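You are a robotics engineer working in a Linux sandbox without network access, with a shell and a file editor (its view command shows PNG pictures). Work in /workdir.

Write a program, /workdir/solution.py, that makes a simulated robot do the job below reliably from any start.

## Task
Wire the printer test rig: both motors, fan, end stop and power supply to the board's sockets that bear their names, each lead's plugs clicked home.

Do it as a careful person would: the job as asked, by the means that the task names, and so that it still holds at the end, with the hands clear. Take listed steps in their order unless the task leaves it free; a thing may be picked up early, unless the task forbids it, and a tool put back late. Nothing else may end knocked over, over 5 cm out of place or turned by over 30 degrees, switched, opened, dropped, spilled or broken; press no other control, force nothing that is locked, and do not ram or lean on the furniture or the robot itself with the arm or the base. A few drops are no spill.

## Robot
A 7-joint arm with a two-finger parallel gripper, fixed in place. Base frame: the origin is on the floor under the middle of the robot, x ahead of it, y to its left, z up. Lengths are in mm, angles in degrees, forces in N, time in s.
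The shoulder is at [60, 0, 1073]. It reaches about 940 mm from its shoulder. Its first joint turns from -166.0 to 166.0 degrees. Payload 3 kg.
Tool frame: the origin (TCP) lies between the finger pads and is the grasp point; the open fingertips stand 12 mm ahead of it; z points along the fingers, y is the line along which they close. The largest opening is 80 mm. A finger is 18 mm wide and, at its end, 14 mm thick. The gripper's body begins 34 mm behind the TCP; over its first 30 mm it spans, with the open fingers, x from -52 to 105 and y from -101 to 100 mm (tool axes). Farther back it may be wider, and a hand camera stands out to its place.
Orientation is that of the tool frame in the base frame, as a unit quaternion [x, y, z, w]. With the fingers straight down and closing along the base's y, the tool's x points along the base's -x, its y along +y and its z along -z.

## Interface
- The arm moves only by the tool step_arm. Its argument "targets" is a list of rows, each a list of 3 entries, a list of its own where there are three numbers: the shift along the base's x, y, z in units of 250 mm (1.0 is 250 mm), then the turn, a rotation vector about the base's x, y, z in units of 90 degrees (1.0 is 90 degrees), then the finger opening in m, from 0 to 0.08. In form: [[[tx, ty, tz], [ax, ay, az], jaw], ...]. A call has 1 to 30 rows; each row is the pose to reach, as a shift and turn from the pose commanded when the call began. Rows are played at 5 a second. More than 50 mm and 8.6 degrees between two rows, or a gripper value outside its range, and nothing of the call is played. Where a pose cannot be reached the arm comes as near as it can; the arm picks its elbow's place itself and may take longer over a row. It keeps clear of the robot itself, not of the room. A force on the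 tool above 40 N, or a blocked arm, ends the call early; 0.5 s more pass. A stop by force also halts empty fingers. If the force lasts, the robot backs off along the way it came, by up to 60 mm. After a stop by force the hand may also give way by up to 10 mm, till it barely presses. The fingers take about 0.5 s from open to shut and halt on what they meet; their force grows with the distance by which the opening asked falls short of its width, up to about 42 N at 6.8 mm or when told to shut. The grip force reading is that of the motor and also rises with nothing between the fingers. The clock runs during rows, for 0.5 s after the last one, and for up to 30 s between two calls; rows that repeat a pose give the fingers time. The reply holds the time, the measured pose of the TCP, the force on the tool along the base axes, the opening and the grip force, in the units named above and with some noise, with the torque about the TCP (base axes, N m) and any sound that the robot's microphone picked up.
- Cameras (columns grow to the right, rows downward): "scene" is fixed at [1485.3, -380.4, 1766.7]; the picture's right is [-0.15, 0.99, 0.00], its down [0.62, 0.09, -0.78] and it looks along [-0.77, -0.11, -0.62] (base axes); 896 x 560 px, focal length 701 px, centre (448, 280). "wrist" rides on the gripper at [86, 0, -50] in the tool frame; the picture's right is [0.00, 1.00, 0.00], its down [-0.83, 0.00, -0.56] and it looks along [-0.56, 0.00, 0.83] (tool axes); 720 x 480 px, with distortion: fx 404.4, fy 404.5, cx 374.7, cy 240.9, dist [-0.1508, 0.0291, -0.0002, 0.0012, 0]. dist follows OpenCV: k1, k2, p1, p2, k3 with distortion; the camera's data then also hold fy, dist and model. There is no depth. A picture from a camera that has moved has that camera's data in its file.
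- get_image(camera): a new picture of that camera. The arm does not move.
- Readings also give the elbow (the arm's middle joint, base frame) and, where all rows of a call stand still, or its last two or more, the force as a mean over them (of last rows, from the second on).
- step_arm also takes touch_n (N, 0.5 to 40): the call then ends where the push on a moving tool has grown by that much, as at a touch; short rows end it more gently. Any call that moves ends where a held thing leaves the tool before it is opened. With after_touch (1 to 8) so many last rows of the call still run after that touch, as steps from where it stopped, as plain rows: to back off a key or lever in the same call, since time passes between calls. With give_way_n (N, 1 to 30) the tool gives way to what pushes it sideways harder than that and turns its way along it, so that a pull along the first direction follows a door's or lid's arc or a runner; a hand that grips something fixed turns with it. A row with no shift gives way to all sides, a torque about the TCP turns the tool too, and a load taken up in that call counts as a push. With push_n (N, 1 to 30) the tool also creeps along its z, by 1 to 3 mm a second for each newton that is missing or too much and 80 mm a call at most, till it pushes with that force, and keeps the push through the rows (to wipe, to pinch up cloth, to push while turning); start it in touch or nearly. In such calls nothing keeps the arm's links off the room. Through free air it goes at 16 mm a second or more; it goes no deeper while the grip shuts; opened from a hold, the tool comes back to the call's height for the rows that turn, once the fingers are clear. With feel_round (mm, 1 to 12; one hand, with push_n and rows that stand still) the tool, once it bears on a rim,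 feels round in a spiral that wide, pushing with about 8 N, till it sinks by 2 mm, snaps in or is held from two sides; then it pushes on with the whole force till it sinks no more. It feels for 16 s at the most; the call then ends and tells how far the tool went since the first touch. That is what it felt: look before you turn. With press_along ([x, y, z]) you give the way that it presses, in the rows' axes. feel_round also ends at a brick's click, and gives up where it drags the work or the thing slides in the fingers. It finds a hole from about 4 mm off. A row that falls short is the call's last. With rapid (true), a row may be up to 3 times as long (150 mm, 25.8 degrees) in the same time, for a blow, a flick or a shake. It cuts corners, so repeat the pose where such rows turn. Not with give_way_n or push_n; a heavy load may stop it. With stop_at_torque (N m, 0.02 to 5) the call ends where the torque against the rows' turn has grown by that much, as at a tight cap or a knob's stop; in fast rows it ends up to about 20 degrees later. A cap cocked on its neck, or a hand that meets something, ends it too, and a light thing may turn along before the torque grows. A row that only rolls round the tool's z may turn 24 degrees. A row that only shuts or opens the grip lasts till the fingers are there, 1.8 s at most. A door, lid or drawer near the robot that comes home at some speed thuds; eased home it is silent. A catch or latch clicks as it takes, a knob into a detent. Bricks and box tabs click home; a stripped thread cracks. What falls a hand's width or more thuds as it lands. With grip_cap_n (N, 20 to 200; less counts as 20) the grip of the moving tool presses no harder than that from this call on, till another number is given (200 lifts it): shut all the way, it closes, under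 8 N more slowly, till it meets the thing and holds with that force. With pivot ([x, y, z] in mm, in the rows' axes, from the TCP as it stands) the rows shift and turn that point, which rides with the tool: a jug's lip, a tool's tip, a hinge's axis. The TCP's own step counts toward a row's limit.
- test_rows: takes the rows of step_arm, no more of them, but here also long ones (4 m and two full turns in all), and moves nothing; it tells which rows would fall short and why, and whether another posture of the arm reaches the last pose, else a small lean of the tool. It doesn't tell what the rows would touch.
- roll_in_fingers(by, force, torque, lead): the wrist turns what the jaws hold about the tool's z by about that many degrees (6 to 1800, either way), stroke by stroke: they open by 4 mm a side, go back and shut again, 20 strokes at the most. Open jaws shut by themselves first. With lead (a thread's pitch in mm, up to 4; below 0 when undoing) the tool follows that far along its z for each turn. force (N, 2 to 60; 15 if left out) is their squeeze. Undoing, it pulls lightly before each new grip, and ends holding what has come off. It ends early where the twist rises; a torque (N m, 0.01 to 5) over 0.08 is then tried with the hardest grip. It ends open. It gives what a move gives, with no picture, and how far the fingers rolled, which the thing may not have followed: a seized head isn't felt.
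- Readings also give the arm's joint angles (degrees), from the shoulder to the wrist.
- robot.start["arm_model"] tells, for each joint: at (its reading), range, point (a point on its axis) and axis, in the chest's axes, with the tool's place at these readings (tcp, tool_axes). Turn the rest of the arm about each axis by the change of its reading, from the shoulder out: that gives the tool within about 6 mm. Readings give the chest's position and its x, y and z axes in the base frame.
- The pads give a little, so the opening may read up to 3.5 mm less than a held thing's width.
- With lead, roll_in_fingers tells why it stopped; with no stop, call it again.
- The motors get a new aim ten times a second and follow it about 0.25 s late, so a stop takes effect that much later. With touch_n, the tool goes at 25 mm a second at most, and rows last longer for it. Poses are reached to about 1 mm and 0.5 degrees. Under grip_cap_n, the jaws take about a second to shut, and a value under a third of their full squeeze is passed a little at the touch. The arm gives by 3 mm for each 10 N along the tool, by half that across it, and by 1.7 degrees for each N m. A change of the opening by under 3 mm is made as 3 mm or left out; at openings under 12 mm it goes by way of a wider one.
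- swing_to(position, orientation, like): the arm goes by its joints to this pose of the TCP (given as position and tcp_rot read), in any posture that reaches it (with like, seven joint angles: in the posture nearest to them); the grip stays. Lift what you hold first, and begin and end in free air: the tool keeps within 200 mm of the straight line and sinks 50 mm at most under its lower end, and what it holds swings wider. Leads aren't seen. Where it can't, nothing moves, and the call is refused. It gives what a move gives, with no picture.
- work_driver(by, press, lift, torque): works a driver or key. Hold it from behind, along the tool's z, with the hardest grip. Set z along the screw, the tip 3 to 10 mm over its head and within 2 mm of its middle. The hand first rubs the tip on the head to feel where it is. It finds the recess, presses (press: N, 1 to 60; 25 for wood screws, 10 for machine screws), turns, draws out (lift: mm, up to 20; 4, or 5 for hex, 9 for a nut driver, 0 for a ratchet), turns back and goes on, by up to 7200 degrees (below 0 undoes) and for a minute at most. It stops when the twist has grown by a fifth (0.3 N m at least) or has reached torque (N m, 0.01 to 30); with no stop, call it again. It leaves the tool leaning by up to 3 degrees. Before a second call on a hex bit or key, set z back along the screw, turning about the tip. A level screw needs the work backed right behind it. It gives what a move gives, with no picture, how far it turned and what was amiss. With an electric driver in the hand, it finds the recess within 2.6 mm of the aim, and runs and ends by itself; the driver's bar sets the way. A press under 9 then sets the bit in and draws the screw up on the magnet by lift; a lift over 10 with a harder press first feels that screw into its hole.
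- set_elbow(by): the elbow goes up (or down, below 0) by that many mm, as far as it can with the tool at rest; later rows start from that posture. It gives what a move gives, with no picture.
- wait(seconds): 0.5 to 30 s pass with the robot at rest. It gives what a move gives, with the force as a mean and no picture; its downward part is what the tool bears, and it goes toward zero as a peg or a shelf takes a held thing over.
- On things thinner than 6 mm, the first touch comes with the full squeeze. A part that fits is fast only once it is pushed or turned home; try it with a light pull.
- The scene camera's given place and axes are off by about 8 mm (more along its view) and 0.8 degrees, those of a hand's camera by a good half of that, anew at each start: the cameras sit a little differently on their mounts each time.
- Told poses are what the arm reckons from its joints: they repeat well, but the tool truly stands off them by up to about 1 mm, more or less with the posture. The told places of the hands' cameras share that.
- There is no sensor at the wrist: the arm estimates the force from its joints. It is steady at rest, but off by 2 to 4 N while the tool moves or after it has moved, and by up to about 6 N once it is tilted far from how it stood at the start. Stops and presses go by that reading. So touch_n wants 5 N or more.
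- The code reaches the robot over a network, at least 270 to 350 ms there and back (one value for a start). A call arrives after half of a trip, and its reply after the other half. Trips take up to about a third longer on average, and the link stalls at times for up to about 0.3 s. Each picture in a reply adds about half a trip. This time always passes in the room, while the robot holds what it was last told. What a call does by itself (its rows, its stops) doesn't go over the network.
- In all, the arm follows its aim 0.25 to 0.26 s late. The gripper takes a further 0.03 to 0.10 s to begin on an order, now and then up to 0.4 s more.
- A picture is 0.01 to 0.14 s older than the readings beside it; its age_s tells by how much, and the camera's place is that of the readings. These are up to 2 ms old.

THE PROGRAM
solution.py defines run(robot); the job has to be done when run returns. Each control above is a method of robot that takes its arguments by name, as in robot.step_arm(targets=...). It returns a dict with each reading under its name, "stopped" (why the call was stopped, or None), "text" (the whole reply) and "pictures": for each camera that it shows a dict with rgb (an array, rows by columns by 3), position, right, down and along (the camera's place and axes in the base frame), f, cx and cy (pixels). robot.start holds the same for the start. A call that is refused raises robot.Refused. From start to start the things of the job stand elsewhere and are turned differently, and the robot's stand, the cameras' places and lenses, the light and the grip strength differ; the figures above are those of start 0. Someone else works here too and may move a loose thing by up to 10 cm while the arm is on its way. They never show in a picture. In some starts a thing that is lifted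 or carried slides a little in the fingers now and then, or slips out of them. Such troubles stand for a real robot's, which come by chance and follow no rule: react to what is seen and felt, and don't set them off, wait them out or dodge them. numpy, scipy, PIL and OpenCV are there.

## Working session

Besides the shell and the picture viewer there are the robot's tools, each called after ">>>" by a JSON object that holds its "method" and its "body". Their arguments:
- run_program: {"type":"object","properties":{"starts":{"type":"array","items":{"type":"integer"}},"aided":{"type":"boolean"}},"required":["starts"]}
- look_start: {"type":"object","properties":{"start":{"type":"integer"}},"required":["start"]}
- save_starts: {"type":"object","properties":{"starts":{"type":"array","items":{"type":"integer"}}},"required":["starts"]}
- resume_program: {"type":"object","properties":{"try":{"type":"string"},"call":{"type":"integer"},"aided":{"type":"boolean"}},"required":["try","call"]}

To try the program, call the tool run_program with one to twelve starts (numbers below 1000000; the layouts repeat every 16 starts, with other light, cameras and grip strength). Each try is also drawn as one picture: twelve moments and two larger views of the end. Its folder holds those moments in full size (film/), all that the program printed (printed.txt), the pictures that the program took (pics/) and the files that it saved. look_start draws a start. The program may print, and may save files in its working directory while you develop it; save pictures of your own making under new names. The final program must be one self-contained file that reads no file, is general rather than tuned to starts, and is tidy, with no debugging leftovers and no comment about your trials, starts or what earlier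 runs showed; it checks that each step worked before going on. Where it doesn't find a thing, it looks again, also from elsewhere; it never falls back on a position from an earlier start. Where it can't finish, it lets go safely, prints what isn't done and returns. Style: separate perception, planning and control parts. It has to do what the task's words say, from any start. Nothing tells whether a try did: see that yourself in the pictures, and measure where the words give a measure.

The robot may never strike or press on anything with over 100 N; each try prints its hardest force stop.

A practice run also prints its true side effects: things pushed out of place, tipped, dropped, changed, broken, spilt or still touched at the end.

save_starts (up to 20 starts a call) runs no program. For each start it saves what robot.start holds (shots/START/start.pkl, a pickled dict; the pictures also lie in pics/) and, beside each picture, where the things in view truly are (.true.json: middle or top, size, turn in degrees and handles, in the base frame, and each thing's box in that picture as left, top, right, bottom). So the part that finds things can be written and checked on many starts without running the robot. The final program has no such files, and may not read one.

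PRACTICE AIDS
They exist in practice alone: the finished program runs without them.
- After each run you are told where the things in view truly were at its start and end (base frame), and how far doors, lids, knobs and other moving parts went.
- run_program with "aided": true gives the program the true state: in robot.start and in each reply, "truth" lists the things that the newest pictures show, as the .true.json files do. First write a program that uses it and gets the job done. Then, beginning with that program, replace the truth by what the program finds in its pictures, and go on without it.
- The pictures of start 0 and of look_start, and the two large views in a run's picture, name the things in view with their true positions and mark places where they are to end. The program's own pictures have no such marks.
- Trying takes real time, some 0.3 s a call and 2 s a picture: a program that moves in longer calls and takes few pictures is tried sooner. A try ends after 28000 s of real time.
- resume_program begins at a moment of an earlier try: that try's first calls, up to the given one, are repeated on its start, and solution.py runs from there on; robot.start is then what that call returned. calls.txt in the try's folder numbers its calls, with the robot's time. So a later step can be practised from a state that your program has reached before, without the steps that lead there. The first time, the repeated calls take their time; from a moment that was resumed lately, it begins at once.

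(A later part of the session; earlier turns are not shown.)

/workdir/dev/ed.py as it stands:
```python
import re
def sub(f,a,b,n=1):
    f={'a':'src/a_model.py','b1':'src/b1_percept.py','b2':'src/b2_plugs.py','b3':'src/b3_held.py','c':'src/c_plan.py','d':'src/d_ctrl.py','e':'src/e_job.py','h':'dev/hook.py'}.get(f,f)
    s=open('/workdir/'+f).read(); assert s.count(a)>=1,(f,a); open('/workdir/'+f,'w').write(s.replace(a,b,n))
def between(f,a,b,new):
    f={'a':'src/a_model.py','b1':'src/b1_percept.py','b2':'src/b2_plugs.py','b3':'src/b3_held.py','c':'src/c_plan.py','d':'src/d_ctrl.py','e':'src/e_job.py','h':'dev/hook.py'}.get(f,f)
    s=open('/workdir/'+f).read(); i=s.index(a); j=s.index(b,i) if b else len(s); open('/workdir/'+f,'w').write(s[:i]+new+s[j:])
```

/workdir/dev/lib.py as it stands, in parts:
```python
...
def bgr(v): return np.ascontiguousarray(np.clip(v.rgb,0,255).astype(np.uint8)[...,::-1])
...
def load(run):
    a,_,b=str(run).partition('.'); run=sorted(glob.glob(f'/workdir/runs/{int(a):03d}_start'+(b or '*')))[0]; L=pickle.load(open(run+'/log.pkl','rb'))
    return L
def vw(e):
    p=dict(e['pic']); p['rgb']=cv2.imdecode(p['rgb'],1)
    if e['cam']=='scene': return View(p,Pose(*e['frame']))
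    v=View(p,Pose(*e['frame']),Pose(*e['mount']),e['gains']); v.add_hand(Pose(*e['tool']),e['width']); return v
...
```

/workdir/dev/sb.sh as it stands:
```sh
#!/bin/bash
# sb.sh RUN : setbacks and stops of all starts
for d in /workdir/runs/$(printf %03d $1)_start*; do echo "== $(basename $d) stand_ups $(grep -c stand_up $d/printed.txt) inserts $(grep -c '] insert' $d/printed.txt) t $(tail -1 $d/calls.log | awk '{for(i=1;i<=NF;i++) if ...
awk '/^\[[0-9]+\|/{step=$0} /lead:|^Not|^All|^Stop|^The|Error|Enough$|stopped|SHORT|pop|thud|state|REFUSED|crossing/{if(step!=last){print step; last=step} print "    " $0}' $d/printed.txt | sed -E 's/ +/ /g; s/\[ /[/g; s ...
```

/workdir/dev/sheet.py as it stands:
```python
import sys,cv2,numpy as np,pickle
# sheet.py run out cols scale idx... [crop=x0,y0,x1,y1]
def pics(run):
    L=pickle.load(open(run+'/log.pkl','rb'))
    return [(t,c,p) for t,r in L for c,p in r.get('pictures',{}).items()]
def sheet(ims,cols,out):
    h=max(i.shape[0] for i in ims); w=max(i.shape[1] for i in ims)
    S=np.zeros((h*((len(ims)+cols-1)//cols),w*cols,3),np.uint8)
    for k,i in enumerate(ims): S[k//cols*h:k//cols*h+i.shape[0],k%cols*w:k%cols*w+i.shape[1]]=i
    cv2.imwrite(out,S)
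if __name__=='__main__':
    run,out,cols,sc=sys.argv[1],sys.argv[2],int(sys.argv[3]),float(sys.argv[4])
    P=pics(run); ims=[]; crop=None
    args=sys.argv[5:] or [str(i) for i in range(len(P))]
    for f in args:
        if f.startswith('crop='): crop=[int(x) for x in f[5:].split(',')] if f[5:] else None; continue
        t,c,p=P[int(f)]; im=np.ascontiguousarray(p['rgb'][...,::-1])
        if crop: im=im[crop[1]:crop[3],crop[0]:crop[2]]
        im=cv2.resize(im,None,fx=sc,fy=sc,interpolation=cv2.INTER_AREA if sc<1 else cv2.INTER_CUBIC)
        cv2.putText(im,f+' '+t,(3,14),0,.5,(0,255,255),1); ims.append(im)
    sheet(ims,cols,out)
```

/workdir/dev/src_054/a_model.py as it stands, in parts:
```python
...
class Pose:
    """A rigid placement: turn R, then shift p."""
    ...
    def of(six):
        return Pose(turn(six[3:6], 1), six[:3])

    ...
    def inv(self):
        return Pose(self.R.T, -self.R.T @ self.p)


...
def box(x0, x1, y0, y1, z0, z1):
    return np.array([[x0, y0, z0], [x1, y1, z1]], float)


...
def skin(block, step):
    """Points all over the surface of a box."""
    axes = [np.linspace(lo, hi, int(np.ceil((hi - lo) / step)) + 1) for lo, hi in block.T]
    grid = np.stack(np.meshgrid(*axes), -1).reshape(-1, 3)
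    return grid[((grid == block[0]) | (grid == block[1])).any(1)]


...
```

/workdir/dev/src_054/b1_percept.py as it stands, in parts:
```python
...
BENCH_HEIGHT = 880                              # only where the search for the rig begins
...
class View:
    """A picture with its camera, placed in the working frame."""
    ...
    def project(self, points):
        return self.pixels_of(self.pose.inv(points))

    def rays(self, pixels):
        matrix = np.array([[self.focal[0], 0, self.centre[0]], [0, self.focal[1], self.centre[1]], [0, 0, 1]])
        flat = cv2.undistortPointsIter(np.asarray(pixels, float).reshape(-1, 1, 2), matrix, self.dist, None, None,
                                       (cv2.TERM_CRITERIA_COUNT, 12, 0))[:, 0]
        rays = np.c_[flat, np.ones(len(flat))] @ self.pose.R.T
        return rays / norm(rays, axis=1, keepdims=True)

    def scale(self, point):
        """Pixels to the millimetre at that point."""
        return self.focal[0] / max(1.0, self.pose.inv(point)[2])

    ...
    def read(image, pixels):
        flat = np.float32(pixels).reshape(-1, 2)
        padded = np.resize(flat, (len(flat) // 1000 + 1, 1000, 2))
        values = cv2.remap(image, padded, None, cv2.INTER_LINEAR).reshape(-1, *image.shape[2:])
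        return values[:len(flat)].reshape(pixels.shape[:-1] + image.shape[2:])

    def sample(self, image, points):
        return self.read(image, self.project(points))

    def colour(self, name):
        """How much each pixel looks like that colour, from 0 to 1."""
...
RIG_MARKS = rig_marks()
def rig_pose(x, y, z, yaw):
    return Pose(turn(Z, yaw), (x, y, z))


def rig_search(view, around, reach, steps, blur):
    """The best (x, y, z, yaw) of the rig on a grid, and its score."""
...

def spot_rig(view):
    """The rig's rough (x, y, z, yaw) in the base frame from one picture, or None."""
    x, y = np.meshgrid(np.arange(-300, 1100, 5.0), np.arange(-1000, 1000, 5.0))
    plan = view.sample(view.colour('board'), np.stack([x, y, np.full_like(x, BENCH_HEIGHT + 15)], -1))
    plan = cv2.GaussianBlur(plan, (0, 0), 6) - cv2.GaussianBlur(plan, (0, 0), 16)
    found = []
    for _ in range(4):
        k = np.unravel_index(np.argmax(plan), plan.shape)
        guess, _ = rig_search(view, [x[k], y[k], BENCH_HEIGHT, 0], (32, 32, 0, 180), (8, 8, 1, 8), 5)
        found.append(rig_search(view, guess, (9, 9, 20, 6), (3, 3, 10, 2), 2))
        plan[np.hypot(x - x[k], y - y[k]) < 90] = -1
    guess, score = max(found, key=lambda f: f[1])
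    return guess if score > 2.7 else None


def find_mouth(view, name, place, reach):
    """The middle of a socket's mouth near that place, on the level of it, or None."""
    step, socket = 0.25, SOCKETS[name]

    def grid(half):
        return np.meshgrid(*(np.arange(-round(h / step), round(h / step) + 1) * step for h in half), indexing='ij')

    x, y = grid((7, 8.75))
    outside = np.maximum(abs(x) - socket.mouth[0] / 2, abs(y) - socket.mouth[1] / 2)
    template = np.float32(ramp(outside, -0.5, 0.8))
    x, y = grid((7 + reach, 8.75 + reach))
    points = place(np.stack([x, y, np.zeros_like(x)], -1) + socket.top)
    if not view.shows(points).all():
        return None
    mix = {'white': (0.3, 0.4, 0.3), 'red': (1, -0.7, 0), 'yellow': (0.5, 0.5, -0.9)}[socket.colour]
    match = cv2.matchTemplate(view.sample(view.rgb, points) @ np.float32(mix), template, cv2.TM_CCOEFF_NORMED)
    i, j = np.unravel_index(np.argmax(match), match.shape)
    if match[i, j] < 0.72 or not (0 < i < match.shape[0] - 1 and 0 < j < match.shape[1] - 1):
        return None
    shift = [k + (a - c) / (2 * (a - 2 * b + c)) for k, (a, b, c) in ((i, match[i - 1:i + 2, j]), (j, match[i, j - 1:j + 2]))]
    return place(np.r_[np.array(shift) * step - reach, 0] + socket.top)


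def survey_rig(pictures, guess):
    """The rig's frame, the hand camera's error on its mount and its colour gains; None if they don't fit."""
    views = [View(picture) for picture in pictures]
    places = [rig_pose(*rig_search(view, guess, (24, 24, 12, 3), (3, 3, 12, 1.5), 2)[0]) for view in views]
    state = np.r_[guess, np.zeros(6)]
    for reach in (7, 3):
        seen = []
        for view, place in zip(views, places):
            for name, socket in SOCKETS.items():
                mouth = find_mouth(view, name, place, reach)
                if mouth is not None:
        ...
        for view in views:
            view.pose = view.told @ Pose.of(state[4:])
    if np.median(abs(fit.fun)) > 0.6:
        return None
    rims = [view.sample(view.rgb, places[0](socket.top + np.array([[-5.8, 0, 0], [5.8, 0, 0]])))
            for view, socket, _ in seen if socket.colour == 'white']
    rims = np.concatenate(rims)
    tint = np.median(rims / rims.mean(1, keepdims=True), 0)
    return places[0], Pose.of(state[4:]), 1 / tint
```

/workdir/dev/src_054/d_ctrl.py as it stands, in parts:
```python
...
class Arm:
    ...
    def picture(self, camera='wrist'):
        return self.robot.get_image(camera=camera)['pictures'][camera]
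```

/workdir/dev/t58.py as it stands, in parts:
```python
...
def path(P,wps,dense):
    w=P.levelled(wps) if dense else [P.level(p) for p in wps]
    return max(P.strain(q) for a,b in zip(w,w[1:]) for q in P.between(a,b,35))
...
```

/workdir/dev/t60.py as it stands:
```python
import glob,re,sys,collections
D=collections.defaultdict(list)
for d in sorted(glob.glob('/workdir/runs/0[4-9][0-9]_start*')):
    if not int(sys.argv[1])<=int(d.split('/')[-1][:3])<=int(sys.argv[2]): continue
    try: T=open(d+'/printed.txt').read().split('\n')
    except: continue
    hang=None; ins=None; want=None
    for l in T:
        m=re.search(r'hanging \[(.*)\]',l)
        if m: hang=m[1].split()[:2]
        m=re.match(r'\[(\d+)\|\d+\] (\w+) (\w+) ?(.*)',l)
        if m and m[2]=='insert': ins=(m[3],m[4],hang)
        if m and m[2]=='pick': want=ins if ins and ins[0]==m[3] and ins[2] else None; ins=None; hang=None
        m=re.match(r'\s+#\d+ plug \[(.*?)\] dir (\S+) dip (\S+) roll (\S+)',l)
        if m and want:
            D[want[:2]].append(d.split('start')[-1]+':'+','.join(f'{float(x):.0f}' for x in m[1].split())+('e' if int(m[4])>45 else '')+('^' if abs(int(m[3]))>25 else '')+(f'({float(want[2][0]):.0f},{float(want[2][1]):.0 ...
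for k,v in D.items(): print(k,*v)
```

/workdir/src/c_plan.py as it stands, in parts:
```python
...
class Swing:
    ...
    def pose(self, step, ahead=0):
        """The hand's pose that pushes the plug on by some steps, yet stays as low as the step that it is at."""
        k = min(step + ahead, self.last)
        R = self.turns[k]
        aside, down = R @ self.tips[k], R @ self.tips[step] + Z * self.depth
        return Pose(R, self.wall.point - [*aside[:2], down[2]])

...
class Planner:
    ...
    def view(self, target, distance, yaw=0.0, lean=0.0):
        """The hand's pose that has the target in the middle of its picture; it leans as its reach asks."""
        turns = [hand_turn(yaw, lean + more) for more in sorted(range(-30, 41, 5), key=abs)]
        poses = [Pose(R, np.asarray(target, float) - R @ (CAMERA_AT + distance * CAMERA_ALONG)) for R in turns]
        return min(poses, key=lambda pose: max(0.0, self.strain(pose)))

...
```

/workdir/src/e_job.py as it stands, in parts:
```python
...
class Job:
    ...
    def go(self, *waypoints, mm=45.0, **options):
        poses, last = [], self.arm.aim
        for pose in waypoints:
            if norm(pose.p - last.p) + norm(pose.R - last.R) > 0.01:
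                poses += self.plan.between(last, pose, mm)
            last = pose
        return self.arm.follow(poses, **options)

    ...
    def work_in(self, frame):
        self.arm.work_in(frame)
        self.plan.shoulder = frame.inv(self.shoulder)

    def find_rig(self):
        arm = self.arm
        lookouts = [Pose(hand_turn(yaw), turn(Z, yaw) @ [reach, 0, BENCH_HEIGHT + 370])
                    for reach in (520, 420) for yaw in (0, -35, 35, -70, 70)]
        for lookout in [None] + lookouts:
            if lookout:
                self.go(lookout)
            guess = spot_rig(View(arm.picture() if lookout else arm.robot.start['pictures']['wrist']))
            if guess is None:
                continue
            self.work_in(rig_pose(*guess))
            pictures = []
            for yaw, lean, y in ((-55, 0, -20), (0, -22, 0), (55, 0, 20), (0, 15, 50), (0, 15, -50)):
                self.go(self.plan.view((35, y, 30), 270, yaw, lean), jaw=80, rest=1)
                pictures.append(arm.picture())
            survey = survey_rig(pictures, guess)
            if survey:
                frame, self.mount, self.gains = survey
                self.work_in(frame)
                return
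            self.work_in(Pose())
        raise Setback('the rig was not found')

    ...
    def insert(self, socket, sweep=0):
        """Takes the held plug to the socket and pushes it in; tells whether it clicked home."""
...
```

```bash
cd /workdir; sed -n '/^1[0-4] /p' runs/055_start138/calls.log | cut -c1-130
```

```text
10 pick red board FAN 409.1 7 8 [-45.3 247.3  23.3] [6.4 0.  0.1] F [-1.6 -2.3  2.4] 28.9 0.1 [ -1.  36.  37. 102. -26.  51.  41.]
11 pick red board FAN 410.3 2  [-45.3 247.3  23.2] [6.4 0.1 0.2] F [-2.  -2.6  4.9] 28.9 0.1 [ -1.  36.  37. 102. -26.  51.  41.] 
12 pick red board FAN 412.4 3  [-45.3 247.3  23.3] [6.4 0.1 0.1] F [-0.6 -1.   1.1] 65.0 0.2 [ -1.  36.  37. 102. -26.  51.  41.] 
13 None 413.4 1  [-45.3 247.3  23.3] [6.4 0.1 0.1] F [-0.6 -0.8  1.2] 65.0 0.2 [ -1.  36.  37. 102. -26.  51.  41.] | 
14 None 414.8 2  [-45.3 247.3  23.3] [6.4 0.1 0.1] F [-0.5 -0.8  1.1] 73.0 0.0 [ -1.  36.  37. 102. -26.  51.  41.] | 
```

```bash
cd /workdir; cp dev/src_054/e_job.py src/e_job.py; diff -r dev/src_054 src; dev/mk.sh; cp -r src dev/src_056
```

```text
diff -r dev/src_054/c_plan.py src/c_plan.py
29c29
<     'board X MOTOR': [(85, -230, 0), (30, -230, 0)], 'X MOTOR': [ON_SUPPLY],
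---
>     'board X MOTOR': [(85, -230, 0), (30, -230, 0)], 'X MOTOR': [(85, 150, 41)],
2086 solution.py
```

>>> {"method": "run_program", "body": {"starts": [140,141,142,143,144,145,151,147], "aided": true}}

```text
start 140: the program ran to its end; ended at 966 s after 524 calls; force stops 0; side effects: none; picture: runs/056_start140/film.png
truly, at the start (base frame, mm): green motor lead middle [592.0, 453.0, 883.0]; green plug middle [517.0, 468.0, 885.0], turned -84.0 degrees; green plug middle [522.0, 421.0, 885.0], turned -84.0 degrees; red fan lead middle [670.0, 309.0, 883.0]; red plug middle [616.0, 364.0, 885.0], turned -118.0 degrees; red plug middle [594.0, 321.0, 885.0], turned -118.0 degrees; yellow power lead middle [607.0, -143.0, 883.0]; yellow plug middle [540.0, -106.0, 885.0], turned -101.0 degrees; yellow plug middle [531.0, -153.0, 885.0], turned -101.0 degrees; white switch lead middle [748.0, -223.0, 883.0]; white plug middle [672.0, -210.0, 885.0], turned -82.0 degrees; white plug middle [679.0, -257.0, 885.0], turned -82.0 degrees; blue motor lead middle [750.0, -308.0, 883.0]; blue plug middle [674.0, -300.0, 885.0], turned -78.0 degrees; blue plug middle [684.0, -347.0, 885.0], turned -78.0 degrees
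truly, at the end (base frame, mm): green motor lead middle [633.0, 100.0, 949.0]; green plug middle [647.0, 57.0, 950.0], turned -90.0 degrees; green plug middle [563.0, 128.0, 915.0], turned -90.0 degrees; red fan lead middle [617.0, 57.0, 956.0]; red plug middle [627.0, -9.0, 914.0], turned -90.0 degrees; red plug middle [563.0, 95.0, 915.0], turned -91.0 degrees; yellow power lead middle [555.0, 192.0, 973.0]; yellow plug middle [564.0, 161.0, 915.0], turned -90.0 degrees; yellow plug middle [582.0, 227.0, 940.0], turned 89.0 degrees; white switch lead middle [587.0, 29.0, 938.0]; white plug middle [563.0, 62.0, 915.0], turned -90.0 degrees; white plug middle [562.0, -32.0, 914.0], turned 91.0 degrees; blue motor lead middle [615.0, 77.0, 960.0]; blue plug middle [646.0, 136.0, 950.0], turned -91.0 degrees; blue plug middle [563.0, 29.0, 915.0], turned 90.0 degrees; frame corner screw middle [770.0, -28.0, 902.0], turned to 0.0 degrees (shut 0.0, open 1440.0)
truly, parts that move: frame corner screw turns from 0 (shut) to 1440 (open) degrees: 0 at the start, 0 to 0 on the way, 0 at the end
                                                                                                                                                                                                                                                                                                                                                                                                                                                                                                                                                                                                                                                                                                                                                                                                                                                                                                                                                                                                                                                                                                                                                                                                                                                                                                                                       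                                                                                                                                                                                                                                                                                                                                                                                                                                                                                                                                                                                                                                                                                                                                                                                                                                                                                                                                                                                                                                                                                                                                                                                                                                                           .

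start 141: the program ran to its end; ended at 1797 s after 1097 calls; force stops 0; side effects: rig blue lead b is still touched; picture: runs/056_start141/film.png
truly, at the start (base frame, mm): green motor lead middle [748.0, 412.0, 883.0]; green plug middle [671.0, 410.0, 885.0], turned -70.0 degrees; green plug middle [687.0, 365.0, 885.0], turned -70.0 degrees; red fan lead middle [776.0, 268.0, 883.0]; red plug middle [703.0, 293.0, 885.0], turned -91.0 degrees; red plug middle [703.0, 245.0, 885.0], turned -91.0 degrees; yellow power lead middle [635.0, -220.0, 883.0]; yellow plug middle [564.0, -192.0, 885.0], turned -94.0 degrees; yellow plug middle [561.0, -240.0, 885.0], turned -94.0 degrees; white switch lead middle [658.0, -323.0, 883.0]; white plug middle [604.0, -308.0, 885.0], turned -118.0 degrees; white plug middle [582.0, -351.0, 885.0], turned -118.0 degrees; blue motor lead middle [717.0, -401.0, 883.0]; blue plug middle [665.0, -345.0, 886.0], turned -119.0 degrees; blue plug middle [642.0, -387.0, 885.0], turned -119.0 degrees
truly, at the end (base frame, mm): green motor lead middle [682.0, 42.0, 944.0]; green plug middle [696.0, 7.0, 950.0], turned -90.0 degrees; green plug middle [613.0, 77.0, 915.0], turned -90.0 degrees; red fan lead middle [665.0, 6.0, 946.0]; red plug middle [675.0, -59.0, 915.0], turned -90.0 degrees; red plug middle [613.0, 45.0, 915.0], turned -91.0 degrees; yellow power lead middle [600.0, 146.0, 971.0]; yellow plug middle [613.0, 111.0, 915.0], turned -90.0 degrees; yellow plug middle [631.0, 178.0, 940.0], turned 90.0 degrees; white switch lead middle [652.0, -17.0, 952.0]; white plug middle [613.0, 12.0, 915.0], turned -90.0 degrees; white plug middle [614.0, -83.0, 914.0], turned -90.0 degrees; blue motor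 lead middle [777.0, 120.0, 910.0]; blue plug middle [873.0, 187.0, 889.0], turned -22.0 degrees; blue plug middle [697.0, 90.0, 951.0], turned -90.0 degrees; glass wash jar middle [840.0, 70.0, 925.0], turned -90.0 degrees
truly, parts that move: frame corner screw turns from 0 (shut) to 1440 (open) degrees: 0 at the start, 0 to 0 on the way, 0 at the end
                                                                                                                                                                                                                                                                                                                                                                                                                                                                                                                                                                                                                                                                                                                                                                                                                                                                                                                                                                                                                                                                                                                                                                                                                                                                                                                                                                                                                                                                                                                                                                                                                                                                                                                                                                                                                                                                                                                                                                                                                                                                                                                         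                                                                                                                                                                                                                                                                                                                                                                                                                                                                         .

start 142: the program ran to its end; ended at 987 s after 528 calls; force stops 0; side effects: none; picture: runs/056_start142/film.png
truly, at the start (base frame, mm): green motor lead middle [780.0, 416.0, 883.0]; green plug middle [710.0, 448.0, 885.0], turned -96.0 degrees; green plug middle [705.0, 400.0, 885.0], turned -96.0 degrees; red fan lead middle [815.0, 330.0, 883.0]; red plug middle [743.0, 357.0, 885.0], turned -92.0 degrees; red plug middle [742.0, 309.0, 885.0], turned -92.0 degrees; yellow power lead middle [750.0, -186.0, 883.0]; yellow plug middle [680.0, -153.0, 885.0], turned -97.0 degrees; yellow plug middle [674.0, -201.0, 885.0], turned -97.0 degrees; white switch lead middle [885.0, -230.0, 883.0]; white plug middle [814.0, -205.0, 885.0], turned -90.0 degrees; white plug middle [810.0, -252.0, 885.0], turned -92.0 degrees; blue motor lead middle [770.0, -316.0, 883.0]; blue plug middle [697.0, -339.0, 885.0], turned -54.0 degrees; blue plug middle [725.0, -378.0, 885.0], turned -54.0 degrees
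truly, at the end (base frame, mm): green motor lead middle [784.0, 87.0, 943.0]; green plug middle [797.0, 57.0, 950.0], turned -89.0 degrees; green plug middle [714.0, 127.0, 915.0], turned -90.0 degrees; red fan lead middle [770.0, 57.0, 952.0]; red plug middle [776.0, -9.0, 914.0], turned -90.0 degrees; red plug middle [713.0, 95.0, 915.0], turned -91.0 degrees; yellow power lead middle [707.0, 191.0, 974.0]; yellow plug middle [713.0, 161.0, 915.0], turned -90.0 degrees; yellow plug middle [734.0, 228.0, 940.0], turned 90.0 degrees; white switch lead middle [743.0, 13.0, 942.0]; white plug middle [714.0, 62.0, 915.0], turned -90.0 degrees; white plug middle [713.0, -33.0, 914.0], turned -90.0 degrees; blue motor lead middle [763.0, 75.0, 957.0]; blue plug middle [796.0, 137.0, 950.0], turned -90.0 degrees; blue plug middle [713.0, 28.0, 915.0], turned 90.0 degrees; frame corner screw middle [920.0, -28.0, 902.0], turned to 0.0 degrees (shut 0.0, open 1440.0)
truly, parts that move: frame corner screw turns from 0 (shut) to 1440 (open) degrees: 0 at the start, 0 to 0 on the way, 0 at the end
                                                                                                                                                                                                                                                                                                                                                                                                                                                                                                                                                                                                                                                                                                                                                                                                                                                                                                                                                                                                                                                                                                                                                                                                                                                                                                                                       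                                                                                                                                                                                                                                                                                                                                                                                                                                                                                                                                                                                                                                                                                                                                                                                                                                                                                                                                                                                                                                                                                                                                                                                                                                                           .

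start 143: the program ran to its end; ended at 998 s after 533 calls; force stops 0; side effects: none; picture: runs/056_start143/film.png
truly, at the start (base frame, mm): green motor lead middle [731.0, 333.0, 883.0]; green plug middle [655.0, 337.0, 885.0], turned -75.0 degrees; green plug middle [667.0, 291.0, 885.0], turned -75.0 degrees; red fan lead middle [649.0, 212.0, 883.0]; red plug middle [600.0, 271.0, 885.0], turned -122.0 degrees; red plug middle [575.0, 231.0, 885.0], turned -123.0 degrees; yellow power lead middle [677.0, -259.0, 883.0]; yellow plug middle [601.0, -246.0, 885.0], turned -82.0 degrees; yellow plug middle [608.0, -293.0, 885.0], turned -82.0 degrees; white switch lead middle [752.0, -376.0, 883.0]; white plug middle [689.0, -333.0, 885.0], turned -106.0 degrees; white plug middle [675.0, -379.0, 885.0], turned -106.0 degrees; blue motor lead middle [686.0, -502.0, 883.0]; blue plug middle [626.0, -455.0, 885.0], turned -110.0 degrees; blue plug middle [609.0, -500.0, 885.0], turned -110.0 degrees
truly, at the end (base frame, mm): green motor lead middle [684.0, -7.0, 945.0]; green plug middle [697.0, -43.0, 950.0], turned -90.0 degrees; green plug middle [614.0, 27.0, 915.0], turned -90.0 degrees; red fan lead middle [667.0, -44.0, 955.0]; red plug middle [676.0, -109.0, 914.0], turned -90.0 degrees; red plug middle [614.0, -5.0, 915.0], turned -90.0 degrees; yellow power lead middle [604.0, 89.0, 973.0]; yellow plug middle [614.0, 61.0, 915.0], turned -90.0 degrees; yellow plug middle [631.0, 128.0, 940.0], turned 90.0 degrees; white switch lead middle [638.0, -76.0, 937.0]; white plug middle [615.0, -38.0, 915.0], turned -90.0 degrees; white plug middle [612.0, -135.0, 914.0], turned 90.0 degrees; blue motor lead middle [664.0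, -21.0, 958.0]; blue plug middle [696.0, 37.0, 950.0], turned -91.0 degrees; blue plug middle [613.0, -70.0, 915.0], turned 90.0 degrees; frame corner screw middle [820.0, -128.0, 902.0], turned to 0.0 degrees (shut 0.0, open 1440.0)
truly, parts that move: frame corner screw turns from 0 (shut) to 1440 (open) degrees: 0 at the start, 0 to 0 on the way, 0 at the end
                                                                                                                                                                                                                                                                                                                                                                                                                                                                                                                                                                                                                                                                                                                                                                                                                                                                                                                                                                                                                                                                                                                                                                                                                                                                                                                                                                                                                                                                                                                                                                                                                                                                                                                                                                                                                                                                                                                                                                                                                                                                                                              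                                                                                                                                                                                                                                                                                                                                                                                                                                                                                    .

start 144: the program ran to its end; ended at 2136 s after 1161 calls; force stops 1, the hardest at 40 N; side effects: none; picture: runs/056_start144/film.png
truly, at the start (base frame, mm): green motor lead middle [735.0, -179.0, 884.0]; green plug middle [744.0, -102.0, 885.0], turned -169.0 degrees; green plug middle [697.0, -113.0, 885.0], turned -169.0 degrees; red fan lead middle [728.0, -249.0, 883.0]; red plug middle [679.0, -190.0, 886.0], turned -121.0 degrees; red plug middle [655.0, -231.0, 885.0], turned -124.0 degrees; yellow power lead middle [422.0, -678.0, 883.0]; yellow plug middle [401.0, -604.0, 885.0], turned -146.0 degrees; yellow plug middle [361.0, -631.0, 885.0], turned -146.0 degrees; white switch lead middle [317.0, -638.0, 883.0]; white plug middle [259.0, -582.0, 885.0], turned -106.0 degrees; white plug middle [246.0, -628.0, 885.0], turned -106.0 degrees; blue motor lead middle [208.0, -751.0, 883.0]; blue plug middle [192.0, -676.0, 885.0], turned -150.0 degrees; blue plug middle [151.0, -700.0, 885.0], turned -150.0 degrees
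truly, at the end (base frame, mm): green motor lead middle [547.0, -414.0, 946.0]; green plug middle [532.0, -451.0, 950.0], turned -135.0 degrees; green plug middle [525.0, -343.0, 915.0], turned -137.0 degrees; red fan lead middle [464.0, -426.0, 936.0]; red plug middle [472.0, -484.0, 914.0], turned -136.0 degrees; red plug middle [501.0, -366.0, 915.0], turned -135.0 degrees; yellow power lead middle [568.0, -313.0, 972.0]; yellow plug middle [549.0, -320.0, 915.0], turned -135.0 degrees; yellow plug middle [608.0, -285.0, 940.0], turned 45.0 degrees; white switch lead middle [464.0, -460.0, 952.0]; white plug middle [476.0, -391.0, 917.0], turned -135.0 degrees; white plug middle [410.0, -456.0, 914.0], turned -135.0 degrees; blue motor lead middle [521.0, -415.0, 964.0]; blue plug middle [589.0, -395.0, 950.0], turned -136.0 degrees; blue plug middle [454.0, -413.0, 915.0], turned 46.0 degrees; glass wash jar middle [679.0, -509.0, 925.0], turned -135.0 degrees
truly, parts that move: frame corner screw turns from 0 (shut) to 1440 (open) degrees: 0 at the start, 0 to 0 on the way, 0 at the end
                                                                                                                                                                                                                                                                                                                                                                                                                                                                                                                                                                                                                                                                                                                                                                                                                                                                                                                                                                                                                                                                                                                                                                                                                                                                                                                                  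                                                                                                                                                                                                                                                                                                                                                                                                                                                                                                                                                                                                                                                                                                                                                                                                                                                                                                                                                                                                                                                                                                                                                                                                                                                                .

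start 145: the program ran to its end; ended at 50 s after 23 calls; force stops 0; side effects: none; picture: runs/056_start145/film.png
truly, at the start (base frame, mm): green motor lead middle [880.0, 287.0, 883.0]; green plug middle [817.0, 332.0, 885.0], turned -108.0 degrees; green plug middle [803.0, 286.0, 885.0], turned -108.0 degrees; red fan lead middle [808.0, 249.0, 883.0]; red plug middle [737.0, 283.0, 885.0], turned -93.0 degrees; red plug middle [734.0, 235.0, 885.0], turned -93.0 degrees; yellow power lead middle [745.0, -272.0, 883.0]; yellow plug middle [690.0, -255.0, 885.0], turned -116.0 degrees; yellow plug middle [669.0, -298.0, 885.0], turned -116.0 degrees; white switch lead middle [845.0, -304.0, 883.0]; white plug middle [770.0, -289.0, 885.0], turned -84.0 degrees; white plug middle [775.0, -336.0, 885.0], turned -84.0 degrees; blue motor lead middle [745.0, -406.0, 883.0]; blue plug middle [669.0, -415.0, 885.0], turned -65.0 degrees; blue plug middle [689.0, -459.0, 885.0], turned -65.0 degrees
truly, at the end (base frame, mm): green motor lead middle [880.0, 287.0, 883.0]; green plug middle [817.0, 332.0, 885.0], turned -108.0 degrees; green plug middle [803.0, 286.0, 885.0], turned -108.0 degrees; red fan lead middle [808.0, 249.0, 883.0]; red plug middle [737.0, 283.0, 885.0], turned -93.0 degrees; red plug middle [734.0, 235.0, 885.0], turned -93.0 degrees; yellow power lead middle [745.0, -272.0, 883.0]; yellow plug middle [690.0, -255.0, 885.0], turned -116.0 degrees; yellow plug middle [669.0, -298.0, 885.0], turned -116.0 degrees; white switch lead middle [845.0, -304.0, 883.0]; white plug middle [770.0, -289.0, 885.0], turned -84.0 degrees; white plug middle [775.0, -336.0, 885.0], turned -84.0 degrees; blue motor lead middle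 [745.0, -406.0, 883.0]; blue plug middle [669.0, -415.0, 885.0], turned -65.0 degrees; blue plug middle [689.0, -459.0, 885.0], turned -65.0 degrees
                                                                                                                                                                                                                                                                                                                                                                                                                                                                                                                                                                                                                                                                                                                                                                                                                                                                                                                                                                                                                                                                                                                                                                                                                                                                                                                                                                                                                                                                                                                                                                                                                                                                                                                                                                                                                                                                                                                                                                                                                                                                                                                                                                                                                                                                                                                                          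                                                                                                                                                                                                                                                        .

start 151: the program ran to its end; ended at 939 s after 511 calls; force stops 0; side effects: none; picture: runs/056_start151/film.png
truly, at the start (base frame, mm): green motor lead middle [778.0, 259.0, 883.0]; green plug middle [723.0, 311.0, 885.0], turned -116.0 degrees; green plug middle [702.0, 268.0, 885.0], turned -116.0 degrees; red fan lead middle [654.0, 221.0, 883.0]; red plug middle [583.0, 251.0, 885.0], turned -95.0 degrees; red plug middle [580.0, 203.0, 885.0], turned -95.0 degrees; yellow power lead middle [749.0, -300.0, 883.0]; yellow plug middle [673.0, -292.0, 885.0], turned -78.0 degrees; yellow plug middle [683.0, -339.0, 885.0], turned -78.0 degrees; white switch lead middle [660.0, -448.0, 883.0]; white plug middle [597.0, -405.0, 885.0], turned -108.0 degrees; white plug middle [584.0, -450.0, 885.0], turned -105.0 degrees; blue motor lead middle [686.0, -512.0, 883.0]; blue plug middle [612.0, -509.0, 885.0], turned -74.0 degrees; blue plug middle [619.0, -547.0, 885.0], turned -78.0 degrees
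truly, at the end (base frame, mm): green motor lead middle [682.0, -57.0, 945.0]; green plug middle [697.0, -93.0, 950.0], turned -90.0 degrees; green plug middle [613.0, -23.0, 915.0], turned -91.0 degrees; red fan lead middle [664.0, -95.0, 956.0]; red plug middle [675.0, -159.0, 914.0], turned -90.0 degrees; red plug middle [613.0, -55.0, 915.0], turned -91.0 degrees; yellow power lead middle [606.0, 38.0, 977.0]; yellow plug middle [612.0, 11.0, 915.0], turned -90.0 degrees; yellow plug middle [632.0, 78.0, 940.0], turned 90.0 degrees; white switch lead middle [635.0, -120.0, 939.0]; white plug middle [612.0, -88.0, 915.0], turned -90.0 degrees; white plug middle [612.0, -182.0, 914.0], turned 90.0 degrees; blue motor lead middle [663.0, -71.0, 959.0]; blue plug middle [696.0, -13.0, 950.0], turned -90.0 degrees; blue plug middle [613.0, -120.0, 915.0], turned 91.0 degrees; frame corner screw middle [820.0, -178.0, 902.0], turned to 0.0 degrees (shut 0.0, open 1440.0)
truly, parts that move: frame corner screw turns from 0 (shut) to 1440 (open) degrees: 0 at the start, 0 to 0 on the way, 0 at the end
                                                                                                                                                                                                                                                                                                                                                                                                                                                                                                                                                                                                                                                                                                                                                                                                                                                                                                                                                                                                                                                                                                                                                                                                                                                                                                                             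                                                                                                                                                                                                                                                                                                                                                                                                                                                                                                                                                                                                                                                                                                                                                                                                                                                                                                                                                                                                                                                                                                                                                                                                                                                                     .

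start 147: the program ran to its end; ended at 1184 s after 640 calls; force stops 1, the hardest at 40 N; side effects: none; picture: runs/056_start147/film.png
truly, at the start (base frame, mm): green motor lead middle [831.0, 220.0, 883.0]; green plug middle [758.0, 245.0, 885.0], turned -91.0 degrees; green plug middle [757.0, 197.0, 885.0], turned -91.0 degrees; red fan lead middle [721.0, 156.0, 883.0]; red plug middle [646.0, 174.0, 885.0], turned -85.0 degrees; red plug middle [650.0, 126.0, 885.0], turned -85.0 degrees; yellow power lead middle [747.0, -349.0, 883.0]; yellow plug middle [675.0, -318.0, 885.0], turned -97.0 degrees; yellow plug middle [673.0, -366.0, 885.0], turned -96.0 degrees; white switch lead middle [805.0, -394.0, 884.0]; white plug middle [728.0, -386.0, 886.0], turned -78.0 degrees; white plug middle [738.0, -434.0, 885.0], turned -76.0 degrees; blue motor lead middle [689.0, -555.0, 883.0]; blue plug middle [616.0, -533.0, 885.0], turned -89.0 degrees; blue plug middle [617.0, -581.0, 885.0], turned -89.0 degrees
truly, at the end (base frame, mm): green motor lead middle [727.0, -110.0, 954.0]; green plug middle [663.0, -73.0, 915.0], turned -90.0 degrees; green plug middle [746.0, -143.0, 950.0], turned -90.0 degrees; red fan lead middle [719.0, -143.0, 947.0]; red plug middle [727.0, -209.0, 914.0], turned -90.0 degrees; red plug middle [663.0, -105.0, 915.0], turned -93.0 degrees; yellow power lead middle [657.0, -12.0, 975.0]; yellow plug middle [663.0, -39.0, 915.0], turned -90.0 degrees; yellow plug middle [681.0, 28.0, 940.0], turned 90.0 degrees; white switch lead middle [672.0, -191.0, 980.0]; white plug middle [663.0, -138.0, 915.0], turned -90.0 degrees; white plug middle [661.0, -233.0, 914.0], turned 90.0 degrees; blue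 motor lead middle [685.0, -94.0, 952.0]; blue plug middle [663.0, -172.0, 916.0], turned -89.0 degrees; blue plug middle [745.0, -64.0, 950.0], turned 90.0 degrees; frame corner screw middle [870.0, -228.0, 902.0], turned to 0.0 degrees (shut 0.0, open 1440.0)
truly, parts that move: frame corner screw turns from 0 (shut) to 1440 (open) degrees: 0 at the start, 0 to 0 on the way, 0 at the end
                                                                                                                                                                                                                                                                                                                                                                                                                                                                                                                                                                                                                                                                                                                                                                                                                                                                                                                                                                                                                                                                                                                                                                                                                                                                                                                                                                                                                                                                                                                                                                                                                                                                                                                                                                                                                                                                                                                                                                                                                                                                                   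                                                                                                                                                                                                                                                                                                                                                                                                                                                                                                               .
```

```bash
cd /workdir/dev; python3 t60.py 56 56 red,blue; cd ..; dev/sb.sh 56 12 | grep -v -E 'check|crossing'
```

```text
('green', 'board Y MOTOR') 140:90,138,46 141:98,132,47 142:95,132,47 143:96,133,47 144:97,133,47 147:95,180,18e^ 151:95,133,47
('blue', 'X MOTOR') 140:97,118,49e(6,-5) 141:92,112,48(2,19) 142:98,127,48e(4,-1) 143:96,120,49e(5,-1) 144:99,116,49e(4,1) 147:71,153,49e(-7,-2) 151:93,122,48e(-0,1)
('red', 'board FAN') 140:77,137,49(-10,34) 141:82,140,48(-8,30) 142:79,116,50(-2,27) 143:80,136,48(-10,33) 144:50,123,47(4,-18) 144:54,110,50e(10,-9) 147:84,137,47(-5,31) 151:87,133,48(-4,28)
('white', 'board END STOP') 140:54,-186,10e 141:47,-177,11 142:29,-184,9 143:55,-184,11e 144:62,-211,11^ 147:33,-204,6 151:55,-186,10e
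('yellow', 'board POWER') 140:71,192,12^ 141:90,206,9 142:82,207,10 143:69,196,12^ 144:85,208,10 147:75,222,8 151:74,204,11^
('red', 'FAN') 144:49,-219,6(-6,-4)
== 056_start140 stand_ups 14 inserts 10 t 965.3
 All ten plugs have clicked home.
== 056_start141 stand_ups 11 inserts 10 t 1796.0
[151|292] pick blue board X MOTOR
 [165] [91.4 105.4 64.5] F [3.4 -3.2 0.4] w 10.3 31.0 STOP6 the force on the tool cha
 X motor lead: the plug has slid in the fingers
[173|326] pick blue board X MOTOR
 [184] [97.3 109. 59.2] F [4.3 -5.1 4.8] w 1.6 30.7 thud
 X motor lead: the fingers did not close squarely on the plug
[250|461] stand_up red board FAN
 [264] [50. 146.8 304.2] F [2. -0. 0.4] w 15.3 30.9 pop, thud
[281|524] shed red 
 state board X MOTOR empty
 X motor lead: it has come out of board X MOTOR
[560|1069] pick blue board X MOTOR
== 056_start142 stand_ups 11 inserts 11 t 986.6
 All ten plugs have clicked home.
== 056_start143 stand_ups 11 inserts 10 t 997.8
[389|738] stand_up white END STOP
 [390] [55.5 -179.7 124.3] F [2.9 0.7 0.2] w 0.0 25.4 STOP3 the held thing left the t
 end stop lead: STOP3 the held thing left the t
 All ten plugs have clicked home.
== 056_start144 stand_ups 18 inserts 16 t 2135.8
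[10|15] pick green board Y MOTOR
 Y motor lead: the plug is not in the hand
[26|40] pick green board Y MOTOR
 [40] [-37.1 316.5 20.7] F [-1.9 1.6 0.] w 15.1 30.4 STOP6 the force on the tool cha
 Y motor lead: the plug has slid in the fingers
[263|469] pick red board FAN
 [279] [-9. 201.9 28.1] F [-0.2 -0.2 0.7] w 25.1 0.1 STOP4 the force on the tool cha
 fan lead: something is in the way of the fingers
[283|509] pick red board FAN
 [293] [11.1 209.4 27.] F [0.8 0.8 0.7] w 25.9 0.1 STOP5 the force on the tool cha
== 056_start145 stand_ups 0 inserts 0 t 49.6
[0|0] find_rig green 
 Stopped: the rig was not found
 Not done: Y motor lead at board Y MOTOR, Y motor lead at Y MOTOR, X motor lead at board X MOTOR, X motor lead at X MOTO
== 056_start147 stand_ups 16 inserts 11 t 1183.8
[57|106] pick green Y MOTOR
 Y motor lead: the fingers did not close squarely on the plug
[146|268] stand_up blue X MOTOR
 X motor lead: the plug can not be stood up as it is held
[147|272] put_down blue 
 [153] [-26.7 -415.5 28.1] F [-1.5 -2.1 0.9] w 14.6 28.4 STOP6 the force on the tool cha
[190|355] stand_up blue X MOTOR
 X motor lead: the plug can not be stood up as it is held
[571|1072] insert yellow board POWER
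 [582] [-5.3 66.1 39.6] F [-2.8 -2.9 1.] w 15.4 29.0 STOP3 the force on the tool pas
 All ten plugs have clicked home.
== 056_start151 stand_ups 11 inserts 10 t 938.1
 All ten plugs have clicked home.
```

```bash
cd /workdir/dev; cat > t61.py <<'EOF'
from lib import *
L=load('056.145'); print(len(L)); ims=[]
print(open('/workdir/runs/056_start145/calls.log').read()[:10] )
for i,e in enumerate(L[:-1]):
    p=dict(e['pic']); p['rgb']=cv2.imdecode(p['rgb'],1); v=View(p)
    g,s=rig_search(v,[713.5,-5,880,0],(9,9,20,6),(3,3,10,2),2)
    parts=[round(float(v.sample(cv2.GaussianBlur(v.colour(n),(0,0),2*v.scale(g[:3])),rig_pose(*g)(pts)).mean()),2) for n,pts,w in RIG_MARKS]
    print(i,v.pose.p.round(),g,round(s,2),parts)
    if i in(0,2): ims+=[cv2.resize(bgr(v),None,fx=.5,fy=.5),cv2.resize(cv2.merge([np.uint8(v.colour('board')*255)]*3),None,fx=.5,fy=.5)]
cv2.imwrite('/workdir/v/a.png',np.hstack(ims))
EOF
python3 t61.py
```

```text
11
1 find_rig
0 [ 435.    1. 1300.] [722.5 -11.  860.   -2. ] 2.19 [0.67, 0.0, 0.57, 0.04, 0.18, 0.4, 0.26]
1 [ 356. -248. 1300.] [707.5  -5.  880.    0. ] 1.42 [0.35, 0.0, 0.51, 0.0, 0.13, 0.0, 0.52]
2 [ 356.  250. 1300.] [713.5 -14.  880.   -6. ] 1.38 [0.4, 0.0, 0.36, 0.04, 0.08, 0.42, 0.0]
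3 [ 149. -406. 1299.] [704.5 -14.  860.   -6. ] 0.0 [0.0, 0.0, 0.0, 0.0, 0.0, 0.0, 0.0]
4 [ 150.  408. 1300.] [704.5 -14.  860.   -6. ] 0.0 [0.0, 0.0, 0.0, 0.0, 0.0, 0.0, 0.0]
5 [ 335.    1. 1300.] [719.5 -11.  870.   -2. ] 2.22 [0.66, 0.0, 0.59, 0.04, 0.14, 0.43, 0.33]
6 [ 274. -190. 1300.] [719.5  -2.  870.   -2. ] 1.92 [0.6, 0.01, 0.6, 0.0, 0.16, 0.0, 0.54]
7 [ 275.  193. 1301.] [722.5  -5.  870.    4. ] 1.61 [0.52, 0.0, 0.23, 0.07, 0.17, 0.52, 0.0]
8 [ 115. -312. 1300.] [704.5 -14.  860.   -6. ] 0.0 [0.0, 0.0, 0.0, 0.0, 0.0, 0.0, 0.0]
9 [ 116.  315. 1300.] [704.5 -14.  860.   -6. ] 0.0 [0.0, 0.0, 0.0, 0.0, 0.0, 0.0, 0.0]
```

View /workdir/v/a.png

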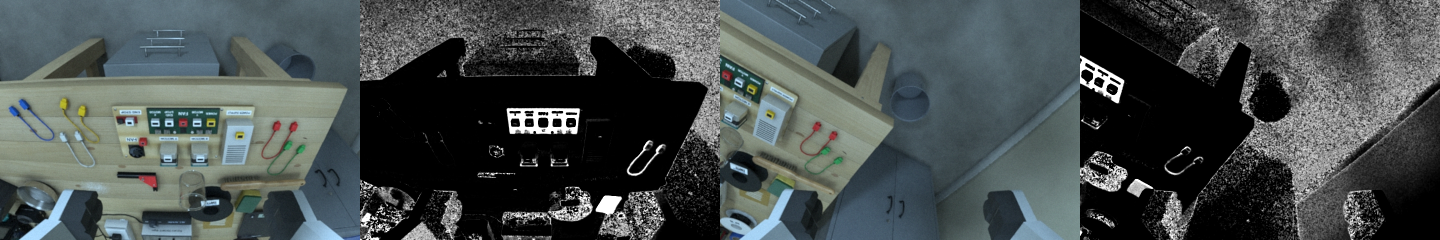

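```bash
cd /workdir/dev; ls ../shots | wc -l; cat > t62.py <<'EOF'
from lib import *
seen={}
for d in sorted(glob.glob('/workdir/runs/0[3-5][0-9]_start*'),reverse=True):
    s=int(d.split('start')[-1])
    if s in seen or not os.path.exists(d+'/log.pkl'): continue
    L=pickle.load(open(d+'/log.pkl','rb'))
    if len(L)<8 or not (L[0]['step'] or '').startswith('find_rig'): continue
    seen[s]=(L[0],L[2],L[7]['gains'])
pickle.dump(seen,open('first.pkl','wb')); print(len(seen))
G=np.array([g for s,(a,b,g) in seen.items() if s!=145]); print(np.percentile(G[:,0]/G[:,2],[0,5,25,50,75,95,100]),np.percentile(G[:,1],[0,50,100]))
e=seen[145][0]; v=vw(e); im=bgr(v).copy()
F=Pose(*e['frame']); tool=Pose(*e['tool'])
for side in (1,-1):
    for q in v.project(tool(skin(box(9,9,44,56,-34,-22),3)*[1,side,1])): cv2.circle(im,tuple(np.int32(q)),1,(0,0,255),-1)
cv2.imwrite('/workdir/v/a.png',im[330:])
EOF
python3 t62.py
```

```text
16
94
[0.82 0.89 0.93 0.96 0.98 1.03 1.12] [0.98 1.   1.02]
```

View /workdir/v/a.png

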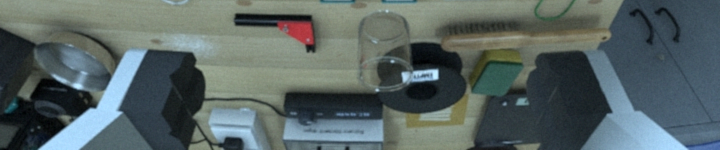

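```bash
cd /workdir/dev; cat > t63.py <<'EOF'
from lib import *
seen=pickle.load(open('first.pkl','rb'))
e=seen[145][0]; v=vw(e); tool=Pose(*e['tool'])
for px in [(135,386),(118,408),(100,432),(70,450),(598,386),(612,410),(628,432),(660,460)]:
    r=tool.R.T@v.rays([px])[0]; o=tool.inv(v.pose.p); print(px,(o+r*(9-o[0])/r[0]).round(1),end=';')
print()
def tint(e,blk):
    p=dict(e['pic']); p['rgb']=cv2.imdecode(p['rgb'],1); v=View(p,Pose(*e['frame'])); tool=Pose(*e['tool'])
    pts=np.concatenate([skin(blk+[0,e['width']/2,0],1)*[1,s,1] for s in(1,-1)])
    c=v.sample(v.rgb,tool(pts)); c=c[c.sum(1)>=np.median(c.sum(1))]; return np.median(c/c.mean(1,keepdims=True),0),c.mean()
for blk in (box(9,9,11,14,-4,8),box(9,9,12,18,-10,0),box(9,9,16,24,-18,-13)):
  for k in (0,1):
    T=np.array([np.r_[t[0]*g,t[1]] for s,(a,b,g) in seen.items() if s!=145 for t in [tint((a,b)[k],blk)]])
    print(blk.ravel(),k,np.median(T,0),'sd',T.std(0),'max',abs(T-np.median(T,0)).max(0),'145:',tint(seen[145][k],blk)[0])
EOF
python3 t63.py
```

```text
(135, 386) [  9.  -55.    2.2];(118, 408) [  9.  -56.4  -3.9];(100, 432) [  9.  -57.8 -10.1];(70, 450) [  9.  -62.5 -14.8];(598, 386) [ 9.  51.8  2.7];(612, 410) [ 9.  52.4 -3.8];(628, 432) [ 9.  53.7 -9.3];(660, 460) [  9.   57.7 -16.1];
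[ 9. 11. -4.  9. 14.  8.] 0 [  1.08   1.01   0.9  138.63] sd [ 0.06  0.01  0.07 25.6 ] max [ 0.12  0.03  0.13 95.83] 145: [0.82 1.03 1.15]
[ 9. 11. -4.  9. 14.  8.] 1 [  0.99   1.     1.01 159.87] sd [ 0.07  0.01  0.09 38.85] max [  0.21   0.02   0.24 102.75] 145: [0.81 1.02 1.16]
[  9.  12. -10.   9.  18.   0.] 0 [  1.05   1.01   0.93 142.84] sd [ 0.06  0.01  0.07 27.92] max [ 0.15  0.01  0.14 92.66] 145: [0.8  1.02 1.18]
[  9.  12. -10.   9.  18.   0.] 1 [  0.98   1.     1.02 178.  ] sd [ 0.05  0.01  0.06 32.08] max [ 0.19  0.02  0.22 98.12] 145: [0.81 1.02 1.18]
[  9.  16. -18.   9.  24. -13.] 0 [  1.03   1.     0.96 142.86] sd [ 0.03  0.    0.04 26.08] max [  0.17   0.02   0.16 104.22] 145: [0.8  1.02 1.18]
[  9.  16. -18.   9.  24. -13.] 1 [  0.98   1.     1.03 195.52] sd [ 0.04  0.01  0.05 25.64] max [ 0.22  0.03  0.24 57.54] 145: [0.8  1.02 1.18]
```

```bash
cd /workdir/dev && cat > /tmp/w.py <<'EOF'
import sys; sys.path.insert(0,'/workdir/dev')
from ed import *
between('b1','def spot_rig(view):','def find_mouth(','''def best_rig(view):
    """The score and the (x, y, z, yaw) in the base frame of what looks most like the rig in one view."""
    x, y = np.meshgrid(np.arange(-300, 1100, 5.0), np.arange(-1000, 1000, 5.0))
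    plan = view.sample(view.colour('board'), np.stack([x, y, np.full_like(x, BENCH_HEIGHT + 15)], -1))
    plan = cv2.GaussianBlur(plan, (0, 0), 6) - cv2.GaussianBlur(plan, (0, 0), 16)
    found = []
    for _ in range(4):
        k = np.unravel_index(np.argmax(plan), plan.shape)
        guess, _ = rig_search(view, [x[k], y[k], BENCH_HEIGHT, 0], (32, 32, 0, 180), (8, 8, 1, 8), 5)
        found.append(rig_search(view, guess, (9, 9, 20, 6), (3, 3, 10, 2), 2))
        plan[np.hypot(x - x[k], y - y[k]) < 90] = -1
    return max(found, key=lambda f: f[1])


def spot_rig(picture, least):
    """The rig's rough place and the rough colour gains with which it shows best; None if it scores under least."""
    casts = [np.array([warmth, 1, 1 / warmth]) for warmth in (1, 1.15, 0.87)]
    (guess, score), gains = max(((best_rig(View(picture, gains=gains)), gains) for gains in casts), key=lambda f: f[0][1])
    return (guess, gains) if score > least else None


''')
sub('b1','''"""The score and the (x, y, z, yaw) in the base frame of what looks most like the rig in one view."""''','''"""The (x, y, z, yaw) in the base frame of what looks most like the rig in one view, and its score."""''')
sub('b1',"def survey_rig(pictures, guess):","def survey_rig(pictures, guess, gains):")
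sub('b1',"views = [View(picture) for picture in pictures]","views = [View(picture, gains=gains) for picture in pictures]")
sub('b1',"return places[0], Pose.of(state[4:]), 1 / tint","return places[0], Pose.of(state[4:]), gains / tint")
between('e',"        for lookout in [None] + lookouts:","            pictures = []",'''        for least, lookout in [(2.7, None)] + list(itertools.product((2.7, 1.8), lookouts)):
            if lookout:
                self.go(lookout)
            spotted = spot_rig(arm.picture() if lookout else arm.robot.start['pictures']['wrist'], least)
            if not spotted:
                continue
            self.work_in(rig_pose(*spotted[0]))
''')
sub('e',"survey_rig(pictures, guess)","survey_rig(pictures, *spotted)")
EOF
python3 /tmp/w.py; cat > t64.py <<'EOF'
from lib import *
L=load('056.145')
for i in (0,5):
    p=dict(L[i]['pic']); p['rgb']=cv2.imdecode(p['rgb'],1); t=time.time()
    print([ (best_rig(View(p,gains=(w,1,1/w)))) for w in (1,1.15,1.3)],time.time()-t)
EOF
python3 t64.py
```

```text
[(array([ 712.,   -8.,  880., -174.]), np.float32(2.3026285)), (array([710.,  -8., 880.,   0.]), np.float32(3.59137)), (array([710.,  -8., 880.,   0.]), np.float32(3.152025))] 1.0408525466918945
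[(array([ 713.,  -10.,  880., -178.]), np.float32(2.2052133)), (array([710.,  -8., 880.,   0.]), np.float32(3.4627461)), (array([710.,  -8., 880.,   0.]), np.float32(2.9493632))] 1.0129332542419434
```

>>> {"method": "save_starts", "body": {"starts": [300,301,302,303,304,305,306,307,308,309,310,311,312,313,314,315,316,317,318,145]}}

```text
shots/300: start.pkl, pics/000_scene.true.json, pics/000_wrist.true.json
shots/301: start.pkl, pics/000_scene.true.json, pics/000_wrist.true.json
shots/302: start.pkl, pics/000_scene.true.json, pics/000_wrist.true.json
shots/303: start.pkl, pics/000_scene.true.json, pics/000_wrist.true.json
shots/304: start.pkl, pics/000_scene.true.json, pics/000_wrist.true.json
shots/305: start.pkl, pics/000_scene.true.json, pics/000_wrist.true.json
shots/306: start.pkl, pics/000_scene.true.json, pics/000_wrist.true.json
shots/307: start.pkl, pics/000_scene.true.json, pics/000_wrist.true.json
shots/308: start.pkl, pics/000_scene.true.json, pics/000_wrist.true.json
shots/309: start.pkl, pics/000_scene.true.json, pics/000_wrist.true.json
shots/310: start.pkl, pics/000_scene.true.json, pics/000_wrist.true.json
shots/311: start.pkl, pics/000_scene.true.json, pics/000_wrist.true.json
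shots/312: start.pkl, pics/000_scene.true.json, pics/000_wrist.true.json
shots/313: start.pkl, pics/000_scene.true.json, pics/000_wrist.true.json
shots/314: start.pkl, pics/000_scene.true.json, pics/000_wrist.true.json
shots/315: start.pkl, pics/000_scene.true.json, pics/000_wrist.true.json
shots/316: start.pkl, pics/000_scene.true.json, pics/000_wrist.true.json
shots/317: start.pkl, pics/000_scene.true.json, pics/000_wrist.true.json
shots/318: start.pkl, pics/000_scene.true.json, pics/000_wrist.true.json
shots/145: start.pkl, pics/000_scene.true.json, pics/000_wrist.true.json
```

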